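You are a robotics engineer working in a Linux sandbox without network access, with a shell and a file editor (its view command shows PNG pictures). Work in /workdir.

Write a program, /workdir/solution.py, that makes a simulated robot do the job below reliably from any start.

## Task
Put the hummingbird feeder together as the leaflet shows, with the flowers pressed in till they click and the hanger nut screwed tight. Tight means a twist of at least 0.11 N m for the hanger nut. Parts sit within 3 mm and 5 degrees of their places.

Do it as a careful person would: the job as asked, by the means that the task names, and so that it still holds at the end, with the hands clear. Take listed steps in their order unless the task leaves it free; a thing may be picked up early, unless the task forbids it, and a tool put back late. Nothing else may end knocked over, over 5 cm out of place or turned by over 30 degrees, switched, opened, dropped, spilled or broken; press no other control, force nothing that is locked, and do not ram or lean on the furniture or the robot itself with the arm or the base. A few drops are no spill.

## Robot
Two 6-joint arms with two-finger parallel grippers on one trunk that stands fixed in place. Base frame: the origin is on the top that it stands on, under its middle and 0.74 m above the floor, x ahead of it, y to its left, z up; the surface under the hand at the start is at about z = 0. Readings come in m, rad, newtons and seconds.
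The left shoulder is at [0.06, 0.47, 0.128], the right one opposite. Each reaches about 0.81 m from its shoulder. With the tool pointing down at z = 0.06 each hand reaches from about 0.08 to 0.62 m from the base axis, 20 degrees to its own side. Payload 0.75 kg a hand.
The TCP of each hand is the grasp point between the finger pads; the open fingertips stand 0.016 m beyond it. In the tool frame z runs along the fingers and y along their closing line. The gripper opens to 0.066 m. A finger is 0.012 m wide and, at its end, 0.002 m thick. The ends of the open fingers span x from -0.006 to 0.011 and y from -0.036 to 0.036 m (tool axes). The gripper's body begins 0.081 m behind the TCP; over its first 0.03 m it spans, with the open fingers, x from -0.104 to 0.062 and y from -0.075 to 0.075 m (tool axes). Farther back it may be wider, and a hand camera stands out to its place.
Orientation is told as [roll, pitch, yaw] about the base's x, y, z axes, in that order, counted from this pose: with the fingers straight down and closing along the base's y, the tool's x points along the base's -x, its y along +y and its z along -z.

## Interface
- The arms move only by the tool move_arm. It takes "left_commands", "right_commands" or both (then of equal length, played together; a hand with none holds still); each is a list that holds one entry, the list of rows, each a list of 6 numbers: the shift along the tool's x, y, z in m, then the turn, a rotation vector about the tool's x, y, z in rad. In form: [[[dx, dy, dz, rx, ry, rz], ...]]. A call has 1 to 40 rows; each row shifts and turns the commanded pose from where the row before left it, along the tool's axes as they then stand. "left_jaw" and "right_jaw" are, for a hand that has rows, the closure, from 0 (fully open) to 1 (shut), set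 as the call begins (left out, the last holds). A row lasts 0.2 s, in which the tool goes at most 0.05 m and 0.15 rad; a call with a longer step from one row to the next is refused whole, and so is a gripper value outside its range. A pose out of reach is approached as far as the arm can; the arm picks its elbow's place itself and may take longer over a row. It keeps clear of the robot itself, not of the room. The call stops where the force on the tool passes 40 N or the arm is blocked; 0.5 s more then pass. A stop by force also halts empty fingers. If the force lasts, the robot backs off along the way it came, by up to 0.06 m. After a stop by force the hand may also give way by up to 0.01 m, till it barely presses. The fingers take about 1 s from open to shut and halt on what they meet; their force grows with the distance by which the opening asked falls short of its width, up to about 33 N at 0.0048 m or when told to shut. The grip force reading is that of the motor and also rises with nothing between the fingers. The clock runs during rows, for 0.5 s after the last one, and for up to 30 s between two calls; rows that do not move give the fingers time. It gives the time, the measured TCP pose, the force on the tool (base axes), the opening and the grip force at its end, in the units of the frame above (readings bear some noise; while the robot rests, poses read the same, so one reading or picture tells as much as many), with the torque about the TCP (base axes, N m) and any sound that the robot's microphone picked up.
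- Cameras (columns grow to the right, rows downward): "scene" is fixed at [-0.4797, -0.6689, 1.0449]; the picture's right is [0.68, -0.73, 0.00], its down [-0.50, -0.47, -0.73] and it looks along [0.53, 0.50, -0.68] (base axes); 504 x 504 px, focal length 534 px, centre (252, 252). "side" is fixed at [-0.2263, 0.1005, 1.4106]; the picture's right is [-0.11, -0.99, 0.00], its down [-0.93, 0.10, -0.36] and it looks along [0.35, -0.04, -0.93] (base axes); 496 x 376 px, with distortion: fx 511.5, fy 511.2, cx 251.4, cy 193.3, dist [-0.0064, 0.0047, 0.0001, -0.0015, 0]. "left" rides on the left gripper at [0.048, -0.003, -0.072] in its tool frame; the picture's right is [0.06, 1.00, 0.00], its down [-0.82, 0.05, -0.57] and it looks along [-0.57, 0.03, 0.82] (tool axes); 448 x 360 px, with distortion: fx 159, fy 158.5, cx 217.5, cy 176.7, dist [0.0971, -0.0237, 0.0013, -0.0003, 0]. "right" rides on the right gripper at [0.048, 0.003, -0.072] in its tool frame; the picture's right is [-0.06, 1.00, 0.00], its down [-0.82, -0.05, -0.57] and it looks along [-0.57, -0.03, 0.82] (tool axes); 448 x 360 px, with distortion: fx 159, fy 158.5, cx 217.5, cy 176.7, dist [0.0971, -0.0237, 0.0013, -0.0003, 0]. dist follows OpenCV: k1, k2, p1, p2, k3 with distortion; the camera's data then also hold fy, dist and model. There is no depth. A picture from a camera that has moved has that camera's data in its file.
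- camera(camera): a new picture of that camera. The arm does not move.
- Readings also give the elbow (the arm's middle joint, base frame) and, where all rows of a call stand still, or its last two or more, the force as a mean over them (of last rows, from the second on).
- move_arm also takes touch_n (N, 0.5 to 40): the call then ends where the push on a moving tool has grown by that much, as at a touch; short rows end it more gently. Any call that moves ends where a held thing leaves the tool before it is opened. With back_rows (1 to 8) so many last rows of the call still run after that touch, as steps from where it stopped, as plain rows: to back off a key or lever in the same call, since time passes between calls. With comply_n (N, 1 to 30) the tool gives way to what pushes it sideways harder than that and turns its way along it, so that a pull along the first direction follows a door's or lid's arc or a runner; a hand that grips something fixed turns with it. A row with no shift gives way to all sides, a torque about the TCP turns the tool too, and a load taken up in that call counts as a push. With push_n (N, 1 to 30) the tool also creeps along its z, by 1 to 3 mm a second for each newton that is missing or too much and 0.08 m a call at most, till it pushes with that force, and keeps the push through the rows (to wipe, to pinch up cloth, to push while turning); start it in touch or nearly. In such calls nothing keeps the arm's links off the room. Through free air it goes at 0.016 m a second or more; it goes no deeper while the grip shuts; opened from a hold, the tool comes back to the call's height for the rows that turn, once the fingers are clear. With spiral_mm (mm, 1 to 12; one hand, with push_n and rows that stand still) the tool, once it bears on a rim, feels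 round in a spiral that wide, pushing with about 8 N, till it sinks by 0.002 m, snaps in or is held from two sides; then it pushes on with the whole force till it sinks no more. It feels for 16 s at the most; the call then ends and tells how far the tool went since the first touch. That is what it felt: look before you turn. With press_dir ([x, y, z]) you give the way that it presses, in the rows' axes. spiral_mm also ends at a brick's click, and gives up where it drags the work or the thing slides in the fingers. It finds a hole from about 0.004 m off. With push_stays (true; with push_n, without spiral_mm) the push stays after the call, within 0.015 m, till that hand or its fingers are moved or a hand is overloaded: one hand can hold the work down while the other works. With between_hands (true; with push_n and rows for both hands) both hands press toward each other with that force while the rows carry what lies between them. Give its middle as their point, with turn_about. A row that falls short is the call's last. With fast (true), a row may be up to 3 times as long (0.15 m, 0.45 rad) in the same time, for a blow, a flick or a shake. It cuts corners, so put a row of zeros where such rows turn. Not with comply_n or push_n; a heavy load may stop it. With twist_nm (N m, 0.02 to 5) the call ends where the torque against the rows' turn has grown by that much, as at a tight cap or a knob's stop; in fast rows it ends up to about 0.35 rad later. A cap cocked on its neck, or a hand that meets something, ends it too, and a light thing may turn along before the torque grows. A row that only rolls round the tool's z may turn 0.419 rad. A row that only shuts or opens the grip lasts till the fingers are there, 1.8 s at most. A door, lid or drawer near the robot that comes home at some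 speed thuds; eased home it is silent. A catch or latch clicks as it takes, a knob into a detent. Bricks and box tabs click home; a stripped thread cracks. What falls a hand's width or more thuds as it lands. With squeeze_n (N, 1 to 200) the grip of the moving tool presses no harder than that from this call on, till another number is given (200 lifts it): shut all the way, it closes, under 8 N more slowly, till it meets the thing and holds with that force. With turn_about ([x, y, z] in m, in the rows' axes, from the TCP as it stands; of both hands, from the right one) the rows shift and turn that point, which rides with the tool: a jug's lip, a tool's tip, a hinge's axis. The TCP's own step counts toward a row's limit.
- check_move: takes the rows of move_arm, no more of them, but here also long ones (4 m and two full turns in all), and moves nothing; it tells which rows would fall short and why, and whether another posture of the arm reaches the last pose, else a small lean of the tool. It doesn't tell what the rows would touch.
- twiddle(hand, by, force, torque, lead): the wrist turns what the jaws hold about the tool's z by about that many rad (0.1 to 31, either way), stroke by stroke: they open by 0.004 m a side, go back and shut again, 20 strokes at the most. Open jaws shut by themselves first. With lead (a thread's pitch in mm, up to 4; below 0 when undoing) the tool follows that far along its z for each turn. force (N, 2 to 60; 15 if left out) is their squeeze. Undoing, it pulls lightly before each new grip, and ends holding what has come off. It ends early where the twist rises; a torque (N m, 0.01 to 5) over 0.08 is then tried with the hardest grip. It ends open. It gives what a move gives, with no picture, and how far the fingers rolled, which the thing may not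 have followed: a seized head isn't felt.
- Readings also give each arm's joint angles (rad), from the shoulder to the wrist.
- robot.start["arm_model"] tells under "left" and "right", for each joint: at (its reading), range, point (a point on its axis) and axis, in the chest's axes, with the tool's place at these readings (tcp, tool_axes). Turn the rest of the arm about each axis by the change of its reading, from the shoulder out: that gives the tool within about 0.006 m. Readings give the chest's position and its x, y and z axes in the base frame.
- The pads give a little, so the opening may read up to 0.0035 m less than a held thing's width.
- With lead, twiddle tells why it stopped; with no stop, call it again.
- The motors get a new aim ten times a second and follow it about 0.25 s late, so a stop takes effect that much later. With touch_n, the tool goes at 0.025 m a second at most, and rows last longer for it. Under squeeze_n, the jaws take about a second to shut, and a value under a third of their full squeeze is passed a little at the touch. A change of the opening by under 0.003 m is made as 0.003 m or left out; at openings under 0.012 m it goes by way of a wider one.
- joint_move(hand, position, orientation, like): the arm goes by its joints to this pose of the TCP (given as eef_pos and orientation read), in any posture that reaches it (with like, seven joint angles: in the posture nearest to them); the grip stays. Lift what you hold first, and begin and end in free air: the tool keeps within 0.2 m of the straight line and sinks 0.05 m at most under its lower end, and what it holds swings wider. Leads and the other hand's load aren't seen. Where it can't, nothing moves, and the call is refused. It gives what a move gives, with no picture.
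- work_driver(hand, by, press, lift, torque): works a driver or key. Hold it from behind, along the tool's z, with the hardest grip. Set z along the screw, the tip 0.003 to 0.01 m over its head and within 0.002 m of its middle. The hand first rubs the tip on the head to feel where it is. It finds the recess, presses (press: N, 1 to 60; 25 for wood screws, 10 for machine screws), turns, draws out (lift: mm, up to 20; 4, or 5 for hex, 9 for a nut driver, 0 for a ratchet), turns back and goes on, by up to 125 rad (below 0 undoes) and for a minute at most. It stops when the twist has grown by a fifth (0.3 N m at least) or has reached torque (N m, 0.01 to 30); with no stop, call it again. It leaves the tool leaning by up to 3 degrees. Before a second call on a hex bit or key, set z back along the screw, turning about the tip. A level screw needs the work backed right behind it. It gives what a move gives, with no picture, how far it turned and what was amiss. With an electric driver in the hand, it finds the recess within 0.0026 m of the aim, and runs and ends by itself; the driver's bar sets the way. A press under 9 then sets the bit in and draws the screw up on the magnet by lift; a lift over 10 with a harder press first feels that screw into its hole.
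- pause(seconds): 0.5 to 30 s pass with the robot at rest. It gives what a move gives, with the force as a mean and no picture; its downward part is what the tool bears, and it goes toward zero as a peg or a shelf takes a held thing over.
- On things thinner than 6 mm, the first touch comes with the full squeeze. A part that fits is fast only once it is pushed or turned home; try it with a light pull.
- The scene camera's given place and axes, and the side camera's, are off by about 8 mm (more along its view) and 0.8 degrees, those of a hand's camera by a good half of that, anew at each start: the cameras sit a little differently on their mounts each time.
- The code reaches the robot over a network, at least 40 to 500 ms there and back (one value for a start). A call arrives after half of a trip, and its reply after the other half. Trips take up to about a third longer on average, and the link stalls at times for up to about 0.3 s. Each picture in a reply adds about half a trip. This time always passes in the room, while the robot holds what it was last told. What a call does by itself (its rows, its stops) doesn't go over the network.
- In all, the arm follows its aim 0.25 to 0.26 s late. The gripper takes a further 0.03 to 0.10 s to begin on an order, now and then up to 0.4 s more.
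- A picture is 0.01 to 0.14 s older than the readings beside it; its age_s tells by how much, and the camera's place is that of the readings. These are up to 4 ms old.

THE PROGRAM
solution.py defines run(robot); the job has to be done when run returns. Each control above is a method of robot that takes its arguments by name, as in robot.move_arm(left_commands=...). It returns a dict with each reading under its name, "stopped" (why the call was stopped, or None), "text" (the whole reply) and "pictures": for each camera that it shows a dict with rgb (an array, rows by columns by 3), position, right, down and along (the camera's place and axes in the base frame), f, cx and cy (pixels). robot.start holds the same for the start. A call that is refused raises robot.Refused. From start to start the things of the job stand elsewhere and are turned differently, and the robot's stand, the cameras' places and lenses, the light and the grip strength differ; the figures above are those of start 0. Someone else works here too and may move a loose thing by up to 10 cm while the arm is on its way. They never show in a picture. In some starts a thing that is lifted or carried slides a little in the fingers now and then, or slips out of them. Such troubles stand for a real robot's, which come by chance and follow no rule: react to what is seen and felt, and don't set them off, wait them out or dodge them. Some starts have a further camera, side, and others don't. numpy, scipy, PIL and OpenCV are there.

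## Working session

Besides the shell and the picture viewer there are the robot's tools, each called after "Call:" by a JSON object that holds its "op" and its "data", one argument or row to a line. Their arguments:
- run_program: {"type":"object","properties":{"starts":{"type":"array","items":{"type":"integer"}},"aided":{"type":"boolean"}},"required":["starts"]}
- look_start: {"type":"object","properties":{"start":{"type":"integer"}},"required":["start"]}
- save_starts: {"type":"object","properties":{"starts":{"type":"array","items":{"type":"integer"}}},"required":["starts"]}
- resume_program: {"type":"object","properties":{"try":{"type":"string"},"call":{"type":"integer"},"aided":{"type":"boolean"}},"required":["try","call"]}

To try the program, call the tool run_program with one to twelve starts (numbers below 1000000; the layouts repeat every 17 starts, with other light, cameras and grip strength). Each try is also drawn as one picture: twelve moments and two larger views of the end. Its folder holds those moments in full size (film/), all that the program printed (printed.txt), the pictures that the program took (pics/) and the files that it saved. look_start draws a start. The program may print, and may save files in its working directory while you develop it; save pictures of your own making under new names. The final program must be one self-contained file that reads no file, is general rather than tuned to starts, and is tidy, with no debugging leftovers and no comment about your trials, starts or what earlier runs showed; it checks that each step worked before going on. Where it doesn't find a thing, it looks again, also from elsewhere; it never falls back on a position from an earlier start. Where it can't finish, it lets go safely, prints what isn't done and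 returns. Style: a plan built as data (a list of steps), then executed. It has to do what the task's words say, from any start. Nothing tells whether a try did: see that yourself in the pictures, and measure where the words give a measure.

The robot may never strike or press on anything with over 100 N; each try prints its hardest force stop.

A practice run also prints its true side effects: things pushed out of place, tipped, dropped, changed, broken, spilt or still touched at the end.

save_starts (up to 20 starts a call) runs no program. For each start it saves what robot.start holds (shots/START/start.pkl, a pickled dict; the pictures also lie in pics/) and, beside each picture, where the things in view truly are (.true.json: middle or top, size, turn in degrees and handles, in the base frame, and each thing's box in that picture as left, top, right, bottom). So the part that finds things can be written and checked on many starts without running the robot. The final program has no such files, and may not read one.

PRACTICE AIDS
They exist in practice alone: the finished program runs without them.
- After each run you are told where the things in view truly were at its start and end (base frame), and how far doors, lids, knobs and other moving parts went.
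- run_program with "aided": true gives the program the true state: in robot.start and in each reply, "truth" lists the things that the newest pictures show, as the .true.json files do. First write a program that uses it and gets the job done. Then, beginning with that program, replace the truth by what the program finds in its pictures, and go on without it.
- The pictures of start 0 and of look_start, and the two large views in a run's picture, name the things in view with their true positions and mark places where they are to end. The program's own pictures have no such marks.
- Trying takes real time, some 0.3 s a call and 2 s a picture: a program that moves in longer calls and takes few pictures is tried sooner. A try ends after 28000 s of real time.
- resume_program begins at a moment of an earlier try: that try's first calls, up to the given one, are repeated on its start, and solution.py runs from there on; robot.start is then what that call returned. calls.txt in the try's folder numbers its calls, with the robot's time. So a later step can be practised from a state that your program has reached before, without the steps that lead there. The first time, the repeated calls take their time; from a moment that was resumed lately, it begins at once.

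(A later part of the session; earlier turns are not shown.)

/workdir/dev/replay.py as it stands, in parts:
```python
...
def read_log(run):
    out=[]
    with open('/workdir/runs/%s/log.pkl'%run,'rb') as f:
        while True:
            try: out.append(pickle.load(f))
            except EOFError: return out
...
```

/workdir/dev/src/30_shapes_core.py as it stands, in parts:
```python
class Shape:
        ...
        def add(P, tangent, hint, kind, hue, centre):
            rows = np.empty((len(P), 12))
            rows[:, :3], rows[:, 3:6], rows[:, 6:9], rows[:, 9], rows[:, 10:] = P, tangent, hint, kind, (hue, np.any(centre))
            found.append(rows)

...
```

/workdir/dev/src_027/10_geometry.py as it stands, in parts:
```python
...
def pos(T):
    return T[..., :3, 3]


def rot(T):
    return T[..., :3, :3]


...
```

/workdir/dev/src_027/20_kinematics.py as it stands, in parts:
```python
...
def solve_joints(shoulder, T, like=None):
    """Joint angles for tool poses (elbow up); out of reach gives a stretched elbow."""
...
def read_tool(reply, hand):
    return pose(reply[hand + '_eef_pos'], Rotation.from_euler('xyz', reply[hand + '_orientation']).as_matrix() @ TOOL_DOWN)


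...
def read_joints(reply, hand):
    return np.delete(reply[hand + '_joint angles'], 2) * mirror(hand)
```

Call:
{"op": "run_program", "data": {
  "starts": [1,2,5,6,9,12,16,24,28,32,25,20],
  "aided": true
}}

```text
start 1: the program ran to its end; ended at 1242 s after 871 calls; force stops 0; side effects: none; picture: runs/030_start1/film.png
truly, at the start (base frame, m): feeder basin middle [0.355, -0.141, 0.097], turned -90.0 degrees; feeder cover middle [0.373, 0.092, 0.014], turned -126.0 degrees; nectar tube middle [0.183, 0.058, 0.043], turned -111.0 degrees; tube stopper middle [0.205, 0.238, 0.009], turned -110.0 degrees; rain shade middle [0.524, -0.349, 0.021], turned -91.0 degrees; ant moat middle [0.361, -0.496, 0.011], turned 85.0 degrees; feeding flower middle [0.172, -0.094, 0.013], turned 96.0 degrees; feeding flower middle [0.42, -0.521, 0.013], turned 0.0 degrees; feeding flower middle [0.465, -0.476, 0.013], turned 167.0 degrees; feeding flower middle [0.478, -0.231, 0.013], turned 109.0 degrees; feeding flower middle [0.345, -0.298, 0.013], turned -17.0 degrees; hanger nut middle [0.076, -0.239, 0.014], turned -168.0 degrees; flower rack middle [0.248, -0.341, 0.011], turned -89.0 degrees; leaflet middle [0.657, 0.032, 0.133], turned -91.0 degrees
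truly, at the end (base frame, m): feeder basin middle [0.355, -0.137, 0.097], turned -108.0 degrees; feeder cover middle [0.354, -0.135, 0.032], turned -179.0 degrees; nectar tube middle [0.355, -0.136, 0.073], turned -179.0 degrees; tube stopper middle [0.355, -0.136, 0.117], turned -36.0 degrees; rain shade middle [0.355, -0.136, 0.139], turned -78.0 degrees; ant moat middle [0.355, -0.136, 0.171], turned 168.0 degrees; feeding flower middle [0.355, -0.183, 0.033], turned 68.0 degrees; feeding flower middle [0.309, -0.151, 0.033], turned -28.0 degrees; feeding flower middle [0.4, -0.149, 0.033], turned 18.0 degrees; feeding flower middle [0.325, -0.097, 0.033], turned 66.0 degrees; feeding flower middle [0.381, -0.096, 0.033], turned 4.0 degrees; hanger nut middle [0.355, -0.136, 0.2], turned -95.0 degrees; flower rack middle [0.248, -0.341, 0.011], turned -89.0 degrees
#649 Setback: the nut wasn't gripped
The feeder is put together.

start 2: the program ran to its end; ended at 1126 s after 800 calls; force stops 0; side effects: none; picture: runs/030_start2/film.png
truly, at the start (base frame, m): feeder basin middle [0.287, 0.017, 0.097], turned -161.0 degrees; feeder cover middle [0.219, 0.345, 0.014], turned 105.0 degrees; nectar tube middle [0.16, 0.188, 0.043], turned -91.0 degrees; tube stopper middle [0.401, 0.265, 0.009], turned 75.0 degrees; rain shade middle [0.373, -0.202, 0.021], turned -177.0 degrees; ant moat middle [0.038, -0.301, 0.011], turned 105.0 degrees; feeding flower middle [0.302, -0.409, 0.013], turned -107.0 degrees; feeding flower middle [0.321, -0.49, 0.013], turned -35.0 degrees; feeding flower middle [0.122, -0.247, 0.013], turned -5.0 degrees; feeding flower middle [0.11, -0.328, 0.013], turned 92.0 degrees; feeding flower middle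 [0.251, -0.498, 0.013], turned 71.0 degrees; hanger nut middle [0.238, -0.442, 0.014], turned -28.0 degrees; flower rack middle [0.21, -0.235, 0.011], turned -90.0 degrees; leaflet middle [0.595, 0.149, 0.133], turned -87.0 degrees
truly, at the end (base frame, m): feeder basin middle [0.293, 0.062, 0.097], turned -23.0 degrees; feeder cover middle [0.293, 0.062, 0.032], turned -98.0 degrees; nectar tube middle [0.293, 0.063, 0.073], turned -93.0 degrees; tube stopper middle [0.293, 0.062, 0.117], turned 60.0 degrees; rain shade middle [0.293, 0.062, 0.139], turned 173.0 degrees; ant moat middle [0.293, 0.062, 0.171], turned -16.0 degrees; feeding flower middle [0.301, 0.015, 0.033], turned 76.0 degrees; feeding flower middle [0.25, 0.04, 0.033], turned 160.0 degrees; feeding flower middle [0.314, 0.105, 0.033], turned 68.0 degrees; feeding flower middle [0.34, 0.056, 0.033], turned 2.0 degrees; feeding flower middle [0.258, 0.096, 0.033], turned -169.0 degrees; hanger nut middle [0.292, 0.062, 0.2], turned 34.0 degrees; flower rack middle [0.21, -0.235, 0.011], turned -90.0 degrees
The feeder is put together.

start 5: the program ran to its end; ended at 1185 s after 776 calls; force stops 0; side effects: none; picture: runs/030_start5/film.png
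truly, at the start (base frame, m): feeder basin middle [0.333, 0.029, 0.097], turned -98.0 degrees; feeder cover middle [0.197, 0.243, 0.014], turned 79.0 degrees; nectar tube middle [0.203, 0.453, 0.043], turned -178.0 degrees; tube stopper middle [0.345, 0.458, 0.009], turned -86.0 degrees; rain shade middle [0.496, -0.204, 0.021], turned 88.0 degrees; ant moat middle [0.343, -0.364, 0.011], turned -7.0 degrees; feeding flower middle [0.171, -0.364, 0.013], turned 55.0 degrees; feeding flower middle [0.183, -0.001, 0.013], turned 47.0 degrees; feeding flower middle [0.203, -0.225, 0.013], turned 35.0 degrees; feeding flower middle [0.193, -0.126, 0.013], turned 19.0 degrees; feeding flower middle [0.312, -0.218, 0.013], turned 41.0 degrees; hanger nut middle [0.247, -0.4, 0.014], turned 144.0 degrees; flower rack middle [0.26, -0.185, 0.011], turned -90.0 degrees; leaflet middle [0.619, 0.239, 0.133], turned -83.0 degrees
truly, at the end (base frame, m): feeder basin middle [0.34, 0.076, 0.097], turned 73.0 degrees; feeder cover middle [0.34, 0.075, 0.032], turned -75.0 degrees; nectar tube middle [0.34, 0.075, 0.073], turned -126.0 degrees; tube stopper middle [0.34, 0.075, 0.117], turned 48.0 degrees; rain shade middle [0.34, 0.075, 0.139], turned 131.0 degrees; ant moat middle [0.34, 0.075, 0.171], turned 168.0 degrees; feeding flower middle [0.295, 0.092, 0.033], turned -149.0 degrees; feeding flower middle [0.309, 0.038, 0.033], turned -141.0 degrees; feeding flower middle [0.342, 0.123, 0.033], turned 147.0 degrees; feeding flower middle [0.386, 0.087, 0.033], turned -44.0 degrees; feeding flower middle [0.366, 0.035, 0.033], turned -20.0 degrees; hanger nut middle [0.34, 0.075, 0.2], turned -33.0 degrees
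The feeder is put together.

start 6: the program ran to its end; ended at 865 s after 537 calls; force stops 0; side effects: feeder hanger is still touched; picture: runs/030_start6/film.png
truly, at the start (base frame, m): feeder basin middle [0.251, -0.03, 0.097], turned -87.0 degrees; feeder cover middle [0.215, 0.181, 0.014], turned -88.0 degrees; nectar tube middle [0.045, 0.14, 0.043], turned 150.0 degrees; tube stopper middle [0.129, 0.339, 0.009], turned -43.0 degrees; rain shade middle [0.439, -0.259, 0.021], turned -99.0 degrees; ant moat middle [0.407, -0.395, 0.011], turned 24.0 degrees; feeding flower middle [0.119, -0.065, 0.013], turned -6.0 degrees; feeding flower middle [0.301, -0.405, 0.013], turned -70.0 degrees; feeding flower middle [0.066, -0.206, 0.013], turned 16.0 degrees; feeding flower middle [0.071, -0.318, 0.013], turned -64.0 degrees; feeding flower middle [0.308, -0.48, 0.013], turned 123.0 degrees; hanger nut middle [0.001, -0.305, 0.014], turned -3.0 degrees; leaflet middle [0.496, 0.145, 0.133], turned -91.0 degrees; flower rack middle [0.16, -0.235, 0.011], turned -90.0 degrees
truly, at the end (base frame, m): feeder basin middle [0.252, -0.029, 0.097], turned -87.0 degrees; feeder cover middle [0.251, -0.029, 0.033], turned -87.0 degrees; nectar tube middle [0.251, -0.029, 0.074], turned -175.0 degrees; tube stopper middle [0.251, -0.029, 0.118], turned 48.0 degrees; rain shade middle [0.251, -0.029, 0.14], turned -96.0 degrees; ant moat middle [0.252, -0.028, 0.171], turned 81.0 degrees; feeding flower middle [0.263, 0.018, 0.033], turned 27.0 degrees; feeding flower middle [0.21, -0.003, 0.033], turned -32.0 degrees; feeding flower middle [0.268, -0.073, 0.033], turned -35.0 degrees; feeding flower middle [0.214, -0.059, 0.033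], turned 100.0 degrees; feeding flower middle [0.299, -0.026, 0.033], turned 76.0 degrees; hanger nut middle [0.265, -0.522, 0.319], turned 179.0 degrees; flower rack middle [0.16, -0.235, 0.011], turned -90.0 degrees
#481 Setback: the right arm was stopped on its way
#484 Setback: the nut can't be put in its place as it is held
#487 Setback: the nut can't be put in its place as it is held
#490 Setback: the nut can't be put in its place as it is held
#490 Setback: the nut can't be got at
#493 Setback: the nut can't be put in its place as it is held
#496 Setback: the nut can't be put in its place as it is held
#499 Setback: the nut can't be put in its place as it is held
#499 Setback: the nut can't be got at
#502 Setback: the nut can't be put in its place as it is held
#505 Setback: the nut can't be put in its place as it is held
#508 Setback: the nut can't be put in its place as it is held
#508 Setback: the nut can't be got at
#511 Setback: the nut can't be put in its place as it is held
#514 Setback: the nut can't be put in its place as it is held
#517 Setback: the nut can't be put in its place as it is held
#517 Setback: the nut can't be got at
#520 Setback: the nut can't be put in its place as it is held
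#523 Setback: the nut can't be put in its place as it is held
#526 Setback: the nut can't be put in its place as it is held
#526 Setback: the nut can't be got at
#529 Setback: the nut can't be put in its place as it is held
#532 Setback: the nut can't be put in its place as it is held
#535 Setback: the nut can't be put in its place as it is held
Not done: screw the hanger nut tight

start 9: the program ran to its end; ended at 1105 s after 807 calls; force stops 0; side effects: none; picture: runs/030_start9/film.png
truly, at the start (base frame, m): feeder basin middle [0.376, 0.133, 0.097], turned -90.0 degrees; feeder cover middle [0.228, 0.368, 0.014], turned 97.0 degrees; nectar tube middle [0.314, 0.544, 0.043], turned 180.0 degrees; tube stopper middle [0.363, 0.353, 0.009], turned -120.0 degrees; rain shade middle [0.53, -0.181, 0.021], turned -76.0 degrees; ant moat middle [0.507, -0.013, 0.011], turned -151.0 degrees; feeding flower middle [0.161, 0.04, 0.013], turned -85.0 degrees; feeding flower middle [0.261, -0.27, 0.013], turned -178.0 degrees; feeding flower middle [0.434, -0.028, 0.013], turned 174.0 degrees; feeding flower middle [0.153, -0.241, 0.013], turned 106.0 degrees; feeding flower middle [0.224, 0.093, 0.013], turned 57.0 degrees; hanger nut middle [0.429, -0.347, 0.014], turned -44.0 degrees; flower rack middle [0.227, -0.123, 0.011], turned -102.0 degrees; leaflet middle [0.657, 0.338, 0.133], turned -89.0 degrees
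truly, at the end (base frame, m): feeder basin middle [0.432, 0.176, 0.097], turned -164.0 degrees; feeder cover middle [0.432, 0.176, 0.032], turned -165.0 degrees; nectar tube middle [0.432, 0.176, 0.073], turned 95.0 degrees; tube stopper middle [0.432, 0.176, 0.117], turned -97.0 degrees; rain shade middle [0.432, 0.176, 0.139], turned 19.0 degrees; ant moat middle [0.432, 0.176, 0.171], turned -118.0 degrees; feeding flower middle [0.48, 0.174, 0.033], turned -39.0 degrees; feeding flower middle [0.392, 0.15, 0.033], turned 81.0 degrees; feeding flower middle [0.449, 0.221, 0.033], turned 115.0 degrees; feeding flower middle [0.444, 0.13, 0.033], turned -171.0 degrees; feeding flower middle [0.395, 0.207, 0.033], turned -51.0 degrees; hanger nut middle [0.433, 0.176, 0.2], turned 73.0 degrees
#456 Setback: the shade slipped out of the fingers
The feeder is put together.

start 12: the program ran to its end; ended at 1065 s after 770 calls; force stops 0; side effects: none; picture: runs/030_start12/film.png
truly, at the start (base frame, m): feeder basin middle [0.4, 0.06, 0.097], turned -104.0 degrees; feeder cover middle [0.197, 0.31, 0.014], turned -155.0 degrees; nectar tube middle [0.224, 0.071, 0.043], turned 76.0 degrees; tube stopper middle [0.363, 0.341, 0.009], turned 127.0 degrees; rain shade middle [0.415, -0.204, 0.021], turned -41.0 degrees; ant moat middle [0.313, -0.451, 0.011], turned -22.0 degrees; feeding flower middle [0.244, 0.164, 0.013], turned -105.0 degrees; feeding flower middle [0.207, -0.016, 0.013], turned 67.0 degrees; feeding flower middle [0.241, -0.43, 0.013], turned -53.0 degrees; feeding flower middle [0.467, -0.358, 0.013], turned 51.0 degrees; feeding flower middle [0.325, -0.383, 0.013], turned -2.0 degrees; hanger nut middle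 [0.179, -0.204, 0.014], turned 167.0 degrees; flower rack middle [0.26, -0.185, 0.011], turned -90.0 degrees; leaflet middle [0.637, 0.261, 0.133], turned -89.0 degrees
truly, at the end (base frame, m): feeder basin middle [0.369, 0.106, 0.097], turned -137.0 degrees; feeder cover middle [0.37, 0.108, 0.032], turned -136.0 degrees; nectar tube middle [0.37, 0.107, 0.073], turned 20.0 degrees; tube stopper middle [0.37, 0.107, 0.117], turned 91.0 degrees; rain shade middle [0.369, 0.107, 0.139], turned -42.0 degrees; ant moat middle [0.37, 0.107, 0.171], turned -152.0 degrees; feeding flower middle [0.413, 0.129, 0.033], turned -107.0 degrees; feeding flower middle [0.323, 0.117, 0.033], turned -117.0 degrees; feeding flower middle [0.403, 0.074, 0.033], turned -71.0 degrees; feeding flower middle [0.347, 0.066, 0.033], turned 40.0 degrees; feeding flower middle [0.363, 0.156, 0.033], turned -179.0 degrees; hanger nut middle [0.369, 0.107, 0.201], turned -168.0 degrees
The feeder is put together.

start 16: the program ran to its end; ended at 1347 s after 1008 calls; force stops 0; side effects: none; picture: runs/030_start16/film.png
truly, at the start (base frame, m): feeder basin middle [0.41, 0.121, 0.097], turned -94.0 degrees; feeder cover middle [0.241, 0.33, 0.014], turned 26.0 degrees; nectar tube middle [0.418, 0.279, 0.043], turned -121.0 degrees; tube stopper middle [0.442, 0.459, 0.009], turned -69.0 degrees; rain shade middle [0.5, -0.111, 0.021], turned 97.0 degrees; ant moat middle [0.14, -0.344, 0.011], turned -89.0 degrees; feeding flower middle [0.165, 0.159, 0.013], turned 173.0 degrees; feeding flower middle [0.265, 0.148, 0.013], turned -67.0 degrees; feeding flower middle [0.459, -0.265, 0.013], turned -125.0 degrees; feeding flower middle [0.277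, -0.33, 0.013], turned 52.0 degrees; feeding flower middle [0.189, -0.061, 0.013], turned -173.0 degrees; hanger nut middle [0.39, -0.301, 0.014], turned -33.0 degrees; flower rack middle [0.26, -0.085, 0.011], turned -90.0 degrees; leaflet middle [0.629, 0.3, 0.133], turned -92.0 degrees
truly, at the end (base frame, m): feeder basin middle [0.399, 0.134, 0.097], turned -173.0 degrees; feeder cover middle [0.4, 0.134, 0.032], turned 110.0 degrees; nectar tube middle [0.4, 0.134, 0.073], turned -163.0 degrees; tube stopper middle [0.4, 0.134, 0.117], turned 28.0 degrees; rain shade middle [0.4, 0.134, 0.139], turned 89.0 degrees; ant moat middle [0.4, 0.134, 0.171], turned 171.0 degrees; feeding flower middle [0.446, 0.121, 0.033], turned -113.0 degrees; feeding flower middle [0.37, 0.172, 0.033], turned -172.0 degrees; feeding flower middle [0.355, 0.118, 0.033], turned 178.0 degrees; feeding flower middle [0.427, 0.174, 0.033], turned -148.0 degrees; hanger nut middle [0.4, 0.134, 0.2], turned 32.0 degrees
#435 Setback: the stopper can't be put in its place as it is held
#578 Setback: the stopper doesn't go in
The feeder is put together.

start 24: the program ran to its end; ended at 772 s after 477 calls; force stops 0; side effects: none; picture: runs/030_start24/film.png
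truly, at the start (base frame, m): feeder basin middle [0.37, 0.02, 0.097], turned -95.0 degrees; feeder cover middle [0.439, 0.382, 0.014], turned -1.0 degrees; nectar tube middle [0.398, 0.229, 0.043], turned -171.0 degrees; tube stopper middle [0.269, 0.39, 0.009], turned -156.0 degrees; rain shade middle [0.457, -0.182, 0.021], turned 89.0 degrees; ant moat middle [0.275, -0.33, 0.011], turned 90.0 degrees; feeding flower middle [0.12, -0.224, 0.013], turned 36.0 degrees; feeding flower middle [0.269, -0.254, 0.013], turned -105.0 degrees; feeding flower middle [0.217, -0.392, 0.013], turned -69.0 degrees; feeding flower middle [0.207, -0.002, 0.013], turned -2.0 degrees; feeding flower middle [0.454, -0.316, 0.013], turned 66.0 degrees; hanger nut middle [0.345, -0.45, 0.014], turned -56.0 degrees; flower rack middle [0.202, -0.173, 0.011], turned -75.0 degrees; leaflet middle [0.644, 0.142, 0.133], turned -88.0 degrees
truly, at the end (base frame, m): feeder basin middle [0.364, 0.016, 0.097], turned 80.0 degrees; feeder cover middle [0.365, 0.015, 0.033], turned 153.0 degrees; nectar tube middle [0.398, 0.229, 0.043], turned -171.0 degrees; tube stopper middle [0.269, 0.39, 0.009], turned -156.0 degrees; rain shade middle [0.457, -0.182, 0.021], turned 89.0 degrees; ant moat middle [0.275, -0.33, 0.011], turned 90.0 degrees; feeding flower middle [0.399, -0.019, 0.033], turned 36.0 degrees; feeding flower middle [0.357, 0.062, 0.033], turned -21.0 degrees; feeding flower middle [0.317, 0.022, 0.04], turned 145.0 degrees; feeding flower middle [0.343, -0.028, 0.033], turned -154.0 degrees; feeding flower middle [0.407, 0.037, 0.033], turned 98.0 degrees; hanger nut middle [0.345, -0.45, 0.014], turned -56.0 degrees
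#476 Setback: the flower has no room for the fingers
#476 Setback: the flower has no room for the fingers
#476 Setback: the flower has no room for the fingers
#476 Setback: the flower has no room for the fingers
#476 Setback: the flower has no room for the fingers
Not done: press in flower 5 of 5; put the tube into the collar; put the stopper into the tube; put the rain shade on; put the ant moat on; screw the hanger nut tight

start 28: the program ran to its end; ended at 1146 s after 802 calls; force stops 0; side effects: none; picture: runs/030_start28/film.png
truly, at the start (base frame, m): feeder basin middle [0.38, 0.022, 0.097], turned -97.0 degrees; feeder cover middle [0.17, 0.227, 0.014], turned -75.0 degrees; nectar tube middle [0.37, 0.271, 0.043], turned 50.0 degrees; tube stopper middle [0.328, 0.41, 0.009], turned 77.0 degrees; rain shade middle [0.562, -0.252, 0.021], turned 12.0 degrees; ant moat middle [0.364, -0.324, 0.011], turned -164.0 degrees; feeding flower middle [0.225, 0.063, 0.013], turned -82.0 degrees; feeding flower middle [0.349, -0.201, 0.013], turned -49.0 degrees; feeding flower middle [0.187, -0.171, 0.013], turned 50.0 degrees; feeding flower middle [0.307, -0.451, 0.013], turned -21.0 degrees; feeding flower middle [0.17, -0.269, 0.009], turned -9.0 degrees; hanger nut middle [0.067, -0.282, 0.014], turned -93.0 degrees; flower rack middle [0.253, -0.206, 0.011], turned -89.0 degrees; leaflet middle [0.624, 0.231, 0.133], turned -86.0 degrees
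truly, at the end (base frame, m): feeder basin middle [0.332, 0.095, 0.097], turned 52.0 degrees; feeder cover middle [0.331, 0.093, 0.032], turned 123.0 degrees; nectar tube middle [0.331, 0.092, 0.073], turned -8.0 degrees; tube stopper middle [0.331, 0.093, 0.117], turned -72.0 degrees; rain shade middle [0.331, 0.093, 0.139], turned 31.0 degrees; ant moat middle [0.332, 0.094, 0.171], turned -58.0 degrees; feeding flower middle [0.291, 0.067, 0.033], turned 79.0 degrees; feeding flower middle [0.349, 0.138, 0.033], turned 111.0 degrees; feeding flower middle [0.379, 0.09, 0.033], turned 44.0 degrees; feeding flower middle [0.294, 0.123, 0.033], turned -147.0 degrees; feeding flower middle [0.344, 0.047, 0.033], turned -73.0 degrees; hanger nut middle [0.331, 0.094, 0.2], turned 135.0 degrees
The feeder is put together.

start 32: the program ran to its end; ended at 987 s after 528 calls; force stops 0; side effects: none; picture: runs/030_start32/film.png
truly, at the start (base frame, m): feeder basin middle [0.34, 0.127, 0.097], turned -98.0 degrees; feeder cover middle [0.372, 0.387, 0.014], turned -44.0 degrees; nectar tube middle [0.224, 0.394, 0.043], turned 136.0 degrees; tube stopper middle [0.116, 0.258, 0.009], turned 10.0 degrees; rain shade middle [0.582, -0.097, 0.021], turned 82.0 degrees; ant moat middle [0.43, -0.242, 0.011], turned 21.0 degrees; feeding flower middle [0.185, 0.149, 0.013], turned -66.0 degrees; feeding flower middle [0.167, -0.121, 0.013], turned -60.0 degrees; feeding flower middle [0.508, 0.023, 0.013], turned 10.0 degrees; feeding flower middle [0.314, -0.203, 0.013], turned -151.0 degrees; feeding flower middle [0.338, -0.143, 0.013], turned -158.0 degrees; hanger nut middle [0.101, -0.157, 0.014], turned 104.0 degrees; flower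 rack middle [0.26, -0.085, 0.011], turned -90.0 degrees; leaflet middle [0.613, 0.328, 0.133], turned -89.0 degrees
truly, at the end (base frame, m): feeder basin middle [0.341, 0.125, 0.097], turned -26.0 degrees; feeder cover middle [0.339, 0.125, 0.033], turned -23.0 degrees; nectar tube middle [0.224, 0.394, 0.043], turned 136.0 degrees; tube stopper middle [0.116, 0.258, 0.009], turned 10.0 degrees; rain shade middle [0.582, -0.097, 0.021], turned 82.0 degrees; ant moat middle [0.43, -0.242, 0.011], turned 21.0 degrees; feeding flower middle [0.303, 0.156, 0.033], turned 55.0 degrees; feeding flower middle [0.358, 0.169, 0.033], turned -66.0 degrees; feeding flower middle [0.35, 0.078, 0.033], turned 174.0 degrees; feeding flower middle [0.383, -0.222, 0.013], turned 151.0 degrees; feeding flower middle [0.387, 0.121, 0.033], turned 126.0 degrees; hanger nut middle [0.101, -0.157, 0.014], turned 104.0 degrees
#408 Setback: the flower can't be put in its place as it is held
#411 Setback: the flower can't be put in its place as it is held
#414 Setback: the flower can't be put in its place as it is held
#417 Setback: the flower can't be put in its place as it is held
#480 Setback: the flower isn't to be seen
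#527 Setback: the flower has no room for the fingers
#527 Setback: the flower has no room for the fingers
#527 Setback: the flower has no room for the fingers
Not done: press in flower 5 of 5; put the tube into the collar; put the stopper into the tube; put the rain shade on; put the ant moat on; screw the hanger nut tight

start 25: the program ran to its end; ended at 1147 s after 767 calls; force stops 0; side effects: none; picture: runs/030_start25/film.png
truly, at the start (base frame, m): feeder basin middle [0.355, 0.059, 0.097], turned -90.0 degrees; feeder cover middle [0.251, 0.307, 0.014], turned -93.0 degrees; nectar tube middle [0.106, 0.314, 0.043], turned 65.0 degrees; tube stopper middle [0.448, 0.207, 0.009], turned -124.0 degrees; rain shade middle [0.512, -0.173, 0.021], turned -118.0 degrees; ant moat middle [0.473, -0.359, 0.011], turned 119.0 degrees; feeding flower middle [0.194, 0.053, 0.013], turned -4.0 degrees; feeding flower middle [0.481, 0.11, 0.013], turned 12.0 degrees; feeding flower middle [0.327, -0.165, 0.013], turned 76.0 degrees; feeding flower middle [0.219, -0.289, 0.013], turned 108.0 degrees; feeding flower middle [0.175, -0.175, 0.013], turned -100.0 degrees; hanger nut middle [0.303, -0.351, 0.014], turned -141.0 degrees; flower rack middle [0.207, -0.122, 0.011], turned -70.0 degrees; leaflet middle [0.64, 0.293, 0.133], turned -89.0 degrees
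truly, at the end (base frame, m): feeder basin middle [0.347, 0.065, 0.097], turned 74.0 degrees; feeder cover middle [0.346, 0.065, 0.032], turned 72.0 degrees; nectar tube middle [0.346, 0.065, 0.073], turned 132.0 degrees; tube stopper middle [0.346, 0.064, 0.117], turned -163.0 degrees; rain shade middle [0.347, 0.065, 0.139], turned -148.0 degrees; ant moat middle [0.347, 0.064, 0.171], turned -143.0 degrees; feeding flower middle [0.392, 0.079, 0.033], turned -19.0 degrees; feeding flower middle [0.317, 0.026, 0.033], turned 162.0 degrees; feeding flower middle [0.346, 0.113, 0.033], turned -114.0 degrees; feeding flower middle [0.3, 0.08, 0.033], turned -42.0 degrees; feeding flower middle [0.374, 0.026, 0.033], turned 7.0 degrees; hanger nut middle [0.347, 0.064, 0.201], turned 109.0 degrees
#435 Setback: the shade slipped out of the fingers
The feeder is put together.

start 20: the program ran to its end; ended at 1222 s after 804 calls; force stops 0; side effects: none; picture: runs/030_start20/film.png
truly, at the start (base frame, m): feeder basin middle [0.394, -0.065, 0.097], turned -75.0 degrees; feeder cover middle [0.167, 0.26, 0.014], turned -112.0 degrees; nectar tube middle [0.344, 0.299, 0.043], turned -81.0 degrees; tube stopper middle [0.355, 0.139, 0.009], turned 0.0 degrees; rain shade middle [0.53, -0.296, 0.021], turned -103.0 degrees; ant moat middle [0.063, -0.231, 0.011], turned 80.0 degrees; feeding flower middle [0.31, -0.394, 0.013], turned 168.0 degrees; feeding flower middle [0.321, -0.524, 0.013], turned -73.0 degrees; feeding flower middle [0.47, -0.444, 0.013], turned -168.0 degrees; feeding flower middle [0.205, -0.186, 0.013], turned 91.0 degrees; feeding flower middle [0.342, -0.327, 0.013], turned -167.0 degrees; hanger nut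 middle [0.412, -0.507, 0.014], turned -11.0 degrees; flower rack middle [0.26, -0.285, 0.011], turned -90.0 degrees; leaflet middle [0.651, 0.09, 0.133], turned -87.0 degrees
truly, at the end (base frame, m): feeder basin middle [0.4, -0.14, 0.097], turned 63.0 degrees; feeder cover middle [0.4, -0.14, 0.032], turned 130.0 degrees; nectar tube middle [0.4, -0.139, 0.073], turned -83.0 degrees; tube stopper middle [0.4, -0.14, 0.117], turned 47.0 degrees; rain shade middle [0.4, -0.14, 0.139], turned -84.0 degrees; ant moat middle [0.4, -0.14, 0.171], turned -33.0 degrees; feeding flower middle [0.448, -0.136, 0.033], turned -150.0 degrees; feeding flower middle [0.359, -0.115, 0.033], turned 33.0 degrees; feeding flower middle [0.364, -0.171, 0.033], turned -17.0 degrees; feeding flower middle [0.411, -0.093, 0.033], turned 174.0 degrees; feeding flower middle [0.418, -0.184, 0.033], turned 141.0 degrees; hanger nut middle [0.399, -0.141, 0.201], turned 140.0 degrees; flower rack middle [0.26, -0.285, 0.011], turned -90.0 degrees
The feeder is put together.
```

```bash
cd /workdir/dev; cat d.py; python3 d.py 030_start6 455 495 220
```

```text
"""d.py RUN a b [width]: detail lines between calls a and b, without the dull ones."""
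import sys,re
run,a,b=sys.argv[1],int(sys.argv[2]),int(sys.argv[3]); w=int(sys.argv[4]) if len(sys.argv)>4 else 200
pat=sys.argv[5] if len(sys.argv)>5 else ''
for l in open('/workdir/runs/%s/detail.txt'%run):
    m=re.match(r'#(\d+)',l)
    if not m or not a<=int(m.group(1))<=b: continue
    l=re.sub(r",? ?'(stops so far|hardest press)[^']*'",'',l.rstrip()).replace('(the readings are from after the stop); the commanded pose is now the measured one','')
    if l.endswith('None []') or not re.search(pat,l): continue
    print(l[:w])
#460   PECK moat aim [ 0.   0.  16.8] got [-0.6 -0.2  7.7] True F [1.8, 3.7, 2.2]
#469 look right w55.7 sh0.99 mo0.99 MISS
#469 LEFT moat@basin p[  0.4   0.5 160.8] tilt 0.1 az -119 spin 30.1 sup 0.99/0.92 TRUE [252, -28, 171] foot 0.16 tilt 0
#469 STEP put the ant moat on True t 755.7 real 68 cpu 2
#473 look right w49.5 nu0.94 MISS
#473 APPROACH nut@table p[ -18.3 -302.5   13.9] tilt 88.0 az -2 spin 13.6 sup 0.94/1.00 TRUE [1, -305, 14] foot 0.0 tilt 90 right pitch 38 final False q [ 2.48  0.02  2.33 -0.39  1.36 -0.38]
#479 look right w27.1 nu1.00 MISS  nut@right p[-9.4  0.2  3.2] tilt 89.4 az -2 spin 14.3 sup 1.00/0.56 TRUE [0, -304, 60] foot 0.046 tilt 91
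#481   t=793.6 move_arm None ["right hand out of reach, approached as far as the arm can: row 5 (row 5: the arm would meet the robot's body; short by 0.011 m and 0.017 rad)"]
#481 SETBACK the right arm was stopped on its way ['screw', 'bring', 'carry', 'travel']
#484 look right w26.8 ba0.73 co0.68 sh0.97 nu1.00 fl0.84 fl0.63 MISS  nut@right p[-9.2  0.3  2.9] tilt 104.1 az 29 spin 14.0 sup 1.00/0.38 TRUE [49, 20, 321] foot 0.302 tilt 105
#484 SETBACK the nut can't be put in its place as it is held ['recover', 'carry', 'best_frame']
#485   t=799.4 move_arm None ['right hand out of reach, approached as far as the arm can: row 5 (row 5: the arm is stretched; short by 0.009 m and 0.0 rad)']
#487 look right w26.8 ba0.70 sh0.93 mo0.89 nu0.95 MISS  nut@right p[-9.1  0.3  2.7] tilt 103.6 az 29 spin 13.9 sup 0.95/0.46 TRUE [50, 17, 367] foot 0.348 tilt 104
#487 SETBACK the nut can't be put in its place as it is held ['recover', 'carry', 'best_frame']
#490 look right w26.8 ba0.66 sh0.87 mo0.84 nu1.00 MISS  nut@right p[-9.1  0.3  2.6] tilt 103.5 az 30 spin 13.8 sup 1.00/0.47 TRUE [53, -7, 394] foot 0.374 tilt 104
#490 SETBACK the nut can't be put in its place as it is held ['recover', 'carry', 'best_frame']
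#490 SETBACK the nut can't be got at ['screw', 'g', 'approach']
#493 look right w26.8 ba0.60 sh0.92 mo0.91 nu1.00 MISS  nut@right p[-9.1  0.3  2.7] tilt 103.0 az 31 spin 13.8 sup 1.00/0.45 TRUE [57, -30, 418] foot 0.398 tilt 103
#493 SETBACK the nut can't be put in its place as it is held ['recover', 'carry', 'best_frame']
```

```bash
cd /workdir/dev; python3 d.py 030_start24 300 480 230
```

```text
#303 look right w47.6 ba0.77 co0.78 sh0.98 fl0.83 fl0.94 MISS
#303 APPROACH flower@table p[ 288.2 -133.3    3.2] tilt 59.5 az 124 spin 23.9 sup 0.94/1.00 TRUE [286, -120, 9] foot -0.009 tilt 60 right pitch -11 final True q [ 1.14  0.39  1.6  -0.26  1.26  2.21]
#309 look right w25.7 ba0.77 sh1.00 fl0.93 MISS  flower@right p[-10.8  -1.6  25.8] tilt 57.9 az 118 spin 24.8 sup 0.93/0.79 TRUE [286, -122, 52] foot 0.035 tilt 59
#313 look right w25.7 ba0.92 co0.85 sh1.00 tu0.77 fl0.77 fl1.00 fl0.98 fl0.74 MISS  flower@right p[-11.4  -1.   26.8] tilt 1.4 az 119 spin 24.3 sup 0.74/0.87 TRUE [313, 16, 70] foot 0.055 tilt 8
#316 look right w25.7 ba0.95 co0.89 sh1.00 tu0.89 fl0.96 fl0.96 fl0.97 fl0.90 MISS  flower@right p[-11.6  -0.8  26.4] tilt 0.8 az 79 spin 24.5 sup 0.90/0.76 TRUE [327, -9, 59] foot 0.045 tilt 7
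#323   PECK flower aim [ 0.  0. 12.] got [0.1 1.8 9.9] False F [-0.1, 0.7, 7.9]
#328   PECK flower aim [ 0.  -0.5  9.9] got [-1.1  2.1 10.1] False F [-2.3, 0.8, 7.4]
#334   PECK flower aim [ 0.  -0.5 10.1] got [ 0.6 -0.4 10.2] False F [0.2, -3.2, 7.3]
#337 look right w25.7 ba0.92 co0.85 sh0.99 tu0.83 fl0.85 fl0.99 fl0.96 fl0.83 MISS  flower@right p[-11.6  -0.4  25.9] tilt 0.5 az 118 spin 24.3 sup 0.83/0.82 TRUE [328, -10, 50] foot 0.036 tilt 5
#343   PECK flower aim [ 1.   0.  10.6] got [1.  1.1 9.9] False F [-0.2, -0.3, 5.8]
#348   PECK flower aim [ 1.  -1.  10.6] got [ 1.8  0.7 10. ] False F [-0.1, -3.7, 6.3]
#354   PECK flower aim [ 1.  -1.5 10.6] got [ 2.7  0.3 10. ] False F [-1.2, -1.2, 5.9]
#357 look right w25.7 ba0.94 co0.93 sh1.00 tu0.80 fl0.89 fl0.99 fl0.99 fl0.95 MISS  flower@right p[-11.8  -0.2  25.6] tilt 0.1 az 92 spin 24.3 sup 0.95/0.75 TRUE [330, -7, 51] foot 0.038 tilt 4
#364   PECK flower aim [ 0.   2.  10.8] got [ 0.4  3.6 10.4] False F [-3.5, 0.6, 8.0]
#370   PECK flower aim [ 0.   1.5 10.8] got [-0.7  3.  10.2] False F [-2.6, 0.1, 5.6]
#376   PECK flower aim [ 0.5 -2.  10.8] got [ 1.  -0.3 10. ] False F [-2.4, -2.3, 6.4]
#379 look right w25.7 ba0.90 co0.91 sh1.00 tu0.77 fl0.85 fl0.99 fl0.93 fl0.95 MISS  flower@right p[-11.9  -0.   25.4] tilt 0.2 az -13 spin 24.3 sup 0.95/0.75 TRUE [329, -10, 52] foot 0.038 tilt 3
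#387   PECK flower aim [ 1.5  1.  11.1] got [ 0.3 -0.2  2.6] True F [-0.7, -2.5, 2.1]
#391   t=602.3 move_arm None ['heard: snap']
#391   press 7 True [326.8 -11.4  18.9] F [3.3, 3.3, 10.1]
#392   press 0 True [327.2 -11.7  19.2] F [-0.3, -0.3, -1.1]
#396 look right w37.7 ba0.83 co0.83 sh0.97 tu0.87 fl0.92 fl1.00 fl0.98 fl0.99 MISS
#396 LEFT flower@cover p[-39.   28.2   0.9] tilt 0.1 az -87 spin 9.6 sup 0.99/1.00 TRUE [328, -8, 33] foot 0.02 tilt 0
#396 STEP press in flower 4 of 5 True t 608.2 real 297 cpu 19
#401 look left w26.5 ba0.78 co0.78 sh1.00 fl0.92 fl0.93 fl0.96 fl0.94 MISS
#401 APPROACH basin@table p[368.9  11.6  -0.3] tilt 0.0 az -11 spin 11.4 sup 0.78/0.57 TRUE [371, 18, 97] foot 0.0 tilt 0 left pitch -24 final Shift(by=array([0., 0., 0.]), spin=1.8325957145940461) q [-0.84  0.53  0.83 -0.3   1.55
#414 look left w4.4 ba0.93 co0.79 sh1.00 tu0.63 fl0.91 fl0.90 fl0.94 fl0.93 MISS  basin@left p[ 82.1  -1.5 180.5] tilt 1.2 az 25 spin -12.4 sup 0.93/0.50 TRUE [365, 15, 116] foot 0.017 tilt 1
#423 look left w17.4 ba0.79 co0.80 sh1.00 tu0.75 fl0.91 fl0.89 fl0.85 fl0.91 MISS
#423 PUT basin@table p[363.3   8.9  -0. ] tilt 0.0 az -8 spin -29.3 sup 0.79/0.54 TRUE [364, 16, 97] foot 0.0 tilt 0
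#423 MOVED FEEDER [0. 0. 0.] 105 basin@table p[363.3   8.9  -0. ] tilt 0.0 az -8 spin -29.3 sup 0.79/0.54 TRUE [364, 16, 97] foot 0.0 tilt 0
#427 look right w47.6 mo0.78 nu0.96 fl0.96 MISS
#427 APPROACH flower@table p[ 205.6 -394.7    0. ] tilt 0.3 az 17 spin 1.0 sup 0.96/1.00 TRUE [217, -392, 13] foot 0.0 tilt 0 right pitch 30 final True q [ 0.05 -0.09  2.34  0.22  1.33  0.54]
#434 look right w24.7 mo0.92 nu0.83 fl0.94 MISS  flower@right p[-6.8  0.1 28.7] tilt 0.2 az 114 spin -6.0 sup 0.94/0.85 TRUE [216, -394, 58] foot 0.045 tilt 4
#439 look right w24.7 ba0.93 co0.81 sh0.98 tu0.57 fl1.00 fl0.91 fl0.90 fl0.94 fl0.74 MISS  flower@right p[-6.7  0.2 28.4] tilt 0.6 az 63 spin -5.1 sup 0.94/0.79 TRUE [336, 45, 119] foot 0.105 tilt 5
#442 look right w24.7 ba0.96 co0.72 fl1.00 fl0.96 fl0.97 fl0.84 fl0.94 MISS  flower@right p[-5.9  0.3 29. ] tilt 1.4 az 151 spin -4.6 sup 0.84/0.86 TRUE [315, 20, 52] foot 0.038 tilt 4
#447   PECK flower aim [ 0.  0. 12.] got [ 1.  -0.7 10. ] False F [-1.3, -1.7, 3.9]
#449   PECK flower aim [-0.5  0.5 10. ] got [-0.   1.9 17.3] False F [-1.3, -7.3, 0.6]
#452   PECK flower aim [-1.  -0.5 17.3] got [-1.2  1.2 21.7] False F [0.1, 0.9, 1.7]
#455 look right w24.7 ba0.97 co0.70 fl1.00 fl0.92 fl0.93 fl0.90 fl0.91 MISS  flower@right p[-5.5  0.5 29.6] tilt 0.9 az -178 spin -4.1 sup 0.90/0.76 TRUE [315, 23, 64] foot 0.051 tilt 4
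#465   PECK flower aim [-1.  -1.  22.5] got [-0.7  0.1 14.9] True F [1.1, 3.4, 2.1]
#468   press 7 True [311.4  18.   30.3] F [3.5, 3.8, 9.7]
#469   press 0 True [312.2  18.1  30.4] F [1.5, 4.5, -0.3]
#473 look right w37.7 ba0.88 co0.63 tu0.80 fl0.97 fl0.93 fl0.95 fl0.93 MISS fl
#473 LEFT flower@cover p[48.  -0.  11.1] tilt 0.0 az 73 spin 34.9 sup None TRUE [317, 22, 40] foot 0.018 tilt 59
#476 look right w37.7 ba0.83 co0.67 sh1.00 tu0.56 fl0.92 fl0.85 fl0.94 fl0.74 fl0.94 MISS
#476 SETBACK the flower has no room for the fingers ['plant', 'bring', 'grip', 'g', 'approach', 'best_stopover']
#476 SETBACK the flower has no room for the fingers ['plant', 'bring', 'grip', 'g', 'approach', 'best_stopover']
#476 SETBACK the flower has no room for the fingers ['plant', 'bring', 'grip', 'g', 'approach', 'best_stopover']
#476 SETBACK the flower has no room for the fingers ['plant', 'bring', 'grip', 'g', 'approach', 'best_stopover']
#476 SETBACK the flower has no room for the fingers ['plant', 'bring', 'grip', 'g', 'approach', 'best_stopover']
#476 STEP press in flower 5 of 5 False t 735.3 real 231 cpu 63
```

```bash
cd /workdir/dev; cat rp.py replay.py; cat > t42.py <<'EOF'
"""t42.py RUN a b: joints' aims and readings for each call"""
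from rp import *
import sys,numpy as np
run,a,b=sys.argv[1],int(sys.argv[2]),int(sys.argv[3])
np.set_printoptions(precision=1,suppress=True,linewidth=220)
L=[x for x in read_log(run) if not isinstance(x[2],str)]
import sn
from sn import *
np.set_printoptions(precision=1,suppress=True,linewidth=220)
hand=None; prev=None
for n in range(a,b+1):
    name,kw,r=L[n]
    if name!='move_arm': print(n,name); continue
    hand='left' if 'left_commands' in kw else 'right'
    rows=np.array(kw[hand+'_commands'][0]); T=read_tool(r,hand); q=read_joints(r,hand)
    sh=np.round(np.add(L[0][2]['arm_model'][hand]['point'][1],L[0][2]['chest position']),3); q=solve_joints(sh,T,q)
    print(n,hand[0],len(rows),'cmd',rot(T)@rows[:,:3].sum(0)*1e3,'pos',pos(T)*1e3,'dq',(q-prev)*1e3 if prev is not None else q,'F',r[hand+'_force']); prev=q
EOF
python3 t42.py 030_start24 442 470
```

```text
"""rp.py RUN: helper: replays a run's own program offline with hooks; use replay(run, n, patch=fn(G))."""
import sys, os, io, contextlib
from replay import *
def replay(run, n=None, patch=None, quiet=True, src=None):
    src=src or open('/workdir/runs/%s/solution.py'%run).read()
    G={'__name__':'sol'}; exec(compile(src,'sol','exec'),G)
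    if quiet: G['print']=lambda *a,**k: None
    if patch: patch(G)
    R=Replay(run)
    if n: R.L=R.L[:n+1]
    try: G['run'](R)
    except BaseException as e:
        tb=e.__traceback__; J=None
        while tb:
            for v in tb.tb_frame.f_locals.values():
                if type(v).__name__=='Job': J=v
            tb=tb.tb_next
        print('stopped:',repr(e),R.i)
        if not isinstance(e,SystemExit):
            import traceback; traceback.print_exc()
        return G,J,R
    return G,None,R
import pickle
def read_log(run):
    out=[]
    with open('/workdir/runs/%s/log.pkl'%run,'rb') as f:
        while True:
            try: out.append(pickle.load(f))
            except EOFError: return out
class Replay:
    replay=True
    class Refused(Exception): pass
    def __init__(s,run): s.L=read_log(run); s.start=s.L[0][2]; s.i=0
    def __getattr__(s,name):
        def call(**kw):
            s.i+=1
            if s.i>=len(s.L): raise SystemExit('log ends')
            n,k,r=s.L[s.i]
            if n!=name: raise SystemExit('diverged at %d: %s vs %s'%(s.i,name,n))
            if isinstance(r,str): raise s.Refused(r)
            return r
        return call
442 camera
443 r 1 cmd [ 3.7 -2.5 -6. ] pos [305.7  29.1  67.5] dq [ 1.3  0.7  1.1 -0.6  1.3 -1.5] F [1.7, 9.0, -0.8]
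444 r 1 cmd [  1.7  -0.8 -13.4] pos [308.1  28.7  64.8] dq [ -4.4  -1.5  12.5  -3.6 -18.3   8.1] F [0.4, 0.0, 0.0]
445 r 1 cmd [-4.6  3.7 -1. ] pos [308.4  29.5  65.1] dq [ 0.6 -0.1  0.3 -3.3 -3.8 -5.3] F [-2.0, -4.1, 0.8]
446 r 1 cmd [-0.4 -1.  -3.4] pos [308.4  28.6  63.9] dq [-0.3  2.8 -1.2  0.3  4.8 -3.7] F [-1.5, -6.8, 2.0]
447 r 1 cmd [ 0.   0.1 -2. ] pos [308.5  28.8  63.8] dq [ 0.5  0.   1.1 -2.4 -1.9  4.2] F [-1.3, -1.7, 3.9]
448 r 4 cmd [-0.8  3.7 24.7] pos [307.   27.8  68. ] dq [ 0.1 -8.  -2.3  9.2 11.1 -9.5] F [0.1, -0.4, -3.0]
449 r 1 cmd [  1.2   0.4 -12.7] pos [307.5  30.9  71.2] dq [  1.    2.  -13.8  -1.1   1.3   2.5] F [-1.3, -7.3, 0.6]
450 r 4 cmd [-0.5 -3.1 19.1] pos [307.9  26.8  75.8] dq [-0.  -6.8 -1.  -4.8 23.2 -9. ] F [0.6, 1.8, -3.5]
451 r 1 cmd [ -2.4  -0.1 -15.5] pos [305.8  29.   75.3] dq [ 2.8  0.8 -1.8  5.7 -5.1  9.8] F [-0.7, -1.0, 0.7]
452 r 1 cmd [ 6.  -2.5 -1.3] pos [306.3  30.1  75.6] dq [ 0.  -1.   1.7 -2.6 -7.4 -0.7] F [0.1, 0.9, 1.7]
453 r 4 cmd [ 0.4  4.1 26.3] pos [306.4  30.7  83.7] dq [ -1.1  -4.5 -21.    7.8  21.6 -14.5] F [0.0, 0.4, -3.4]
454 r 1 cmd [0. 0. 0.] pos [306.5  30.8  84.1] dq [-0.2 -1.5  1.4 -0.1 -2.  -0.2] F [-1.1, 0.4, -3.5]
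455 camera
456 r 1 cmd [-0.6 -4.9 -5.2] pos [307.5  28.5  83.8] dq [ -9.1  -9.1  10.7  19.6  -7.7 -18.9] F [2.6, 9.7, 0.7]
457 r 1 cmd [-4.3  2.1 -0.2] pos [307.8  28.   84.8] dq [ 1.2 -2.3  2.9 -6.4  0.4  6.2] F [3.1, 5.2, -1.6]
458 r 1 cmd [ -1.6  -0.8 -14.1] pos [306.9  28.3  83.4] dq [ 1.1  1.4  1.6  1.6 -2.   2.1] F [-0.6, -1.8, 1.1]
459 r 1 cmd [ 0.  -0.  -2.1] pos [306.7  29.   80.3] dq [ 0.1  6.1 -1.3  1.4 -3.2  2.3] F [-1.6, -3.2, 0.7]
460 r 1 cmd [ 1.3 -0.2 -1.4] pos [306.8  29.7  79. ] dq [ 0.   0.8  3.  -0.7 -7.3  0.4] F [-1.0, -3.3, 1.2]
461 r 1 cmd [ 0.3 -0.1 -2. ] pos [306.9  29.9  77.4] dq [-0.   3.2 -0.4 -0.4 -1.4  3.2] F [0.7, 2.1, 1.8]
462 r 1 cmd [ 0.3 -0.1 -2. ] pos [306.9  30.4  76.3] dq [ 0.1 -0.6  5.  -0.9 -8.2  1.7] F [0.4, 2.0, 2.9]
463 r 1 cmd [ 0.3 -0.1 -2. ] pos [306.9  30.6  74.5] dq [ 0.1  3.7 -0.7 -0.4 -1.   0.9] F [0.5, 0.8, 1.4]
464 r 1 cmd [ 0.4 -0.1 -2. ] pos [307.   30.7  72.9] dq [-0.1  2.5  0.9 -0.5 -2.4  2.7] F [0.2, 2.0, 1.6]
465 r 1 cmd [ 0.3 -0.1 -2. ] pos [306.8  29.   68.9] dq [-0.4 -0.  13.7 -1.8 -8.3  4.6] F [1.1, 3.4, 2.1]
466 r 1 cmd [ 3.5 -1.3  0. ] pos [307.1  29.3  68.6] dq [-0.5 -0.6  2.1 -0.4 -4.6  0.5] F [0.4, 2.2, 1.0]
467 r 1 cmd [ 0.6  0.6 -1.1] pos [308.   29.4  68.4] dq [-1.6  0.8 -0.8 -0.1 -1.8  0.4] F [-0.3, 1.0, 1.1]
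468 r 3 cmd [-15.7   0.  -13.6] pos [304.6  29.3  64. ] dq [-6.  -0.2  2.6 38.8 -5.9  0.8] F [3.5, 3.8, 9.7]
469 r 3 cmd [ 9.7  3.8 20.5] pos [305.3  29.4  64.1] dq [-0.8  1.8 -3.4 -0.9  1.9  2.3] F [1.5, 4.5, -0.3]
470 r 2 cmd [0. 0. 0.] pos [305.5  29.2  64.3] dq [-0.5 -0.8  0.7  0.  -0.2 -0.4] F [1.7, 5.7, -0.6]
```

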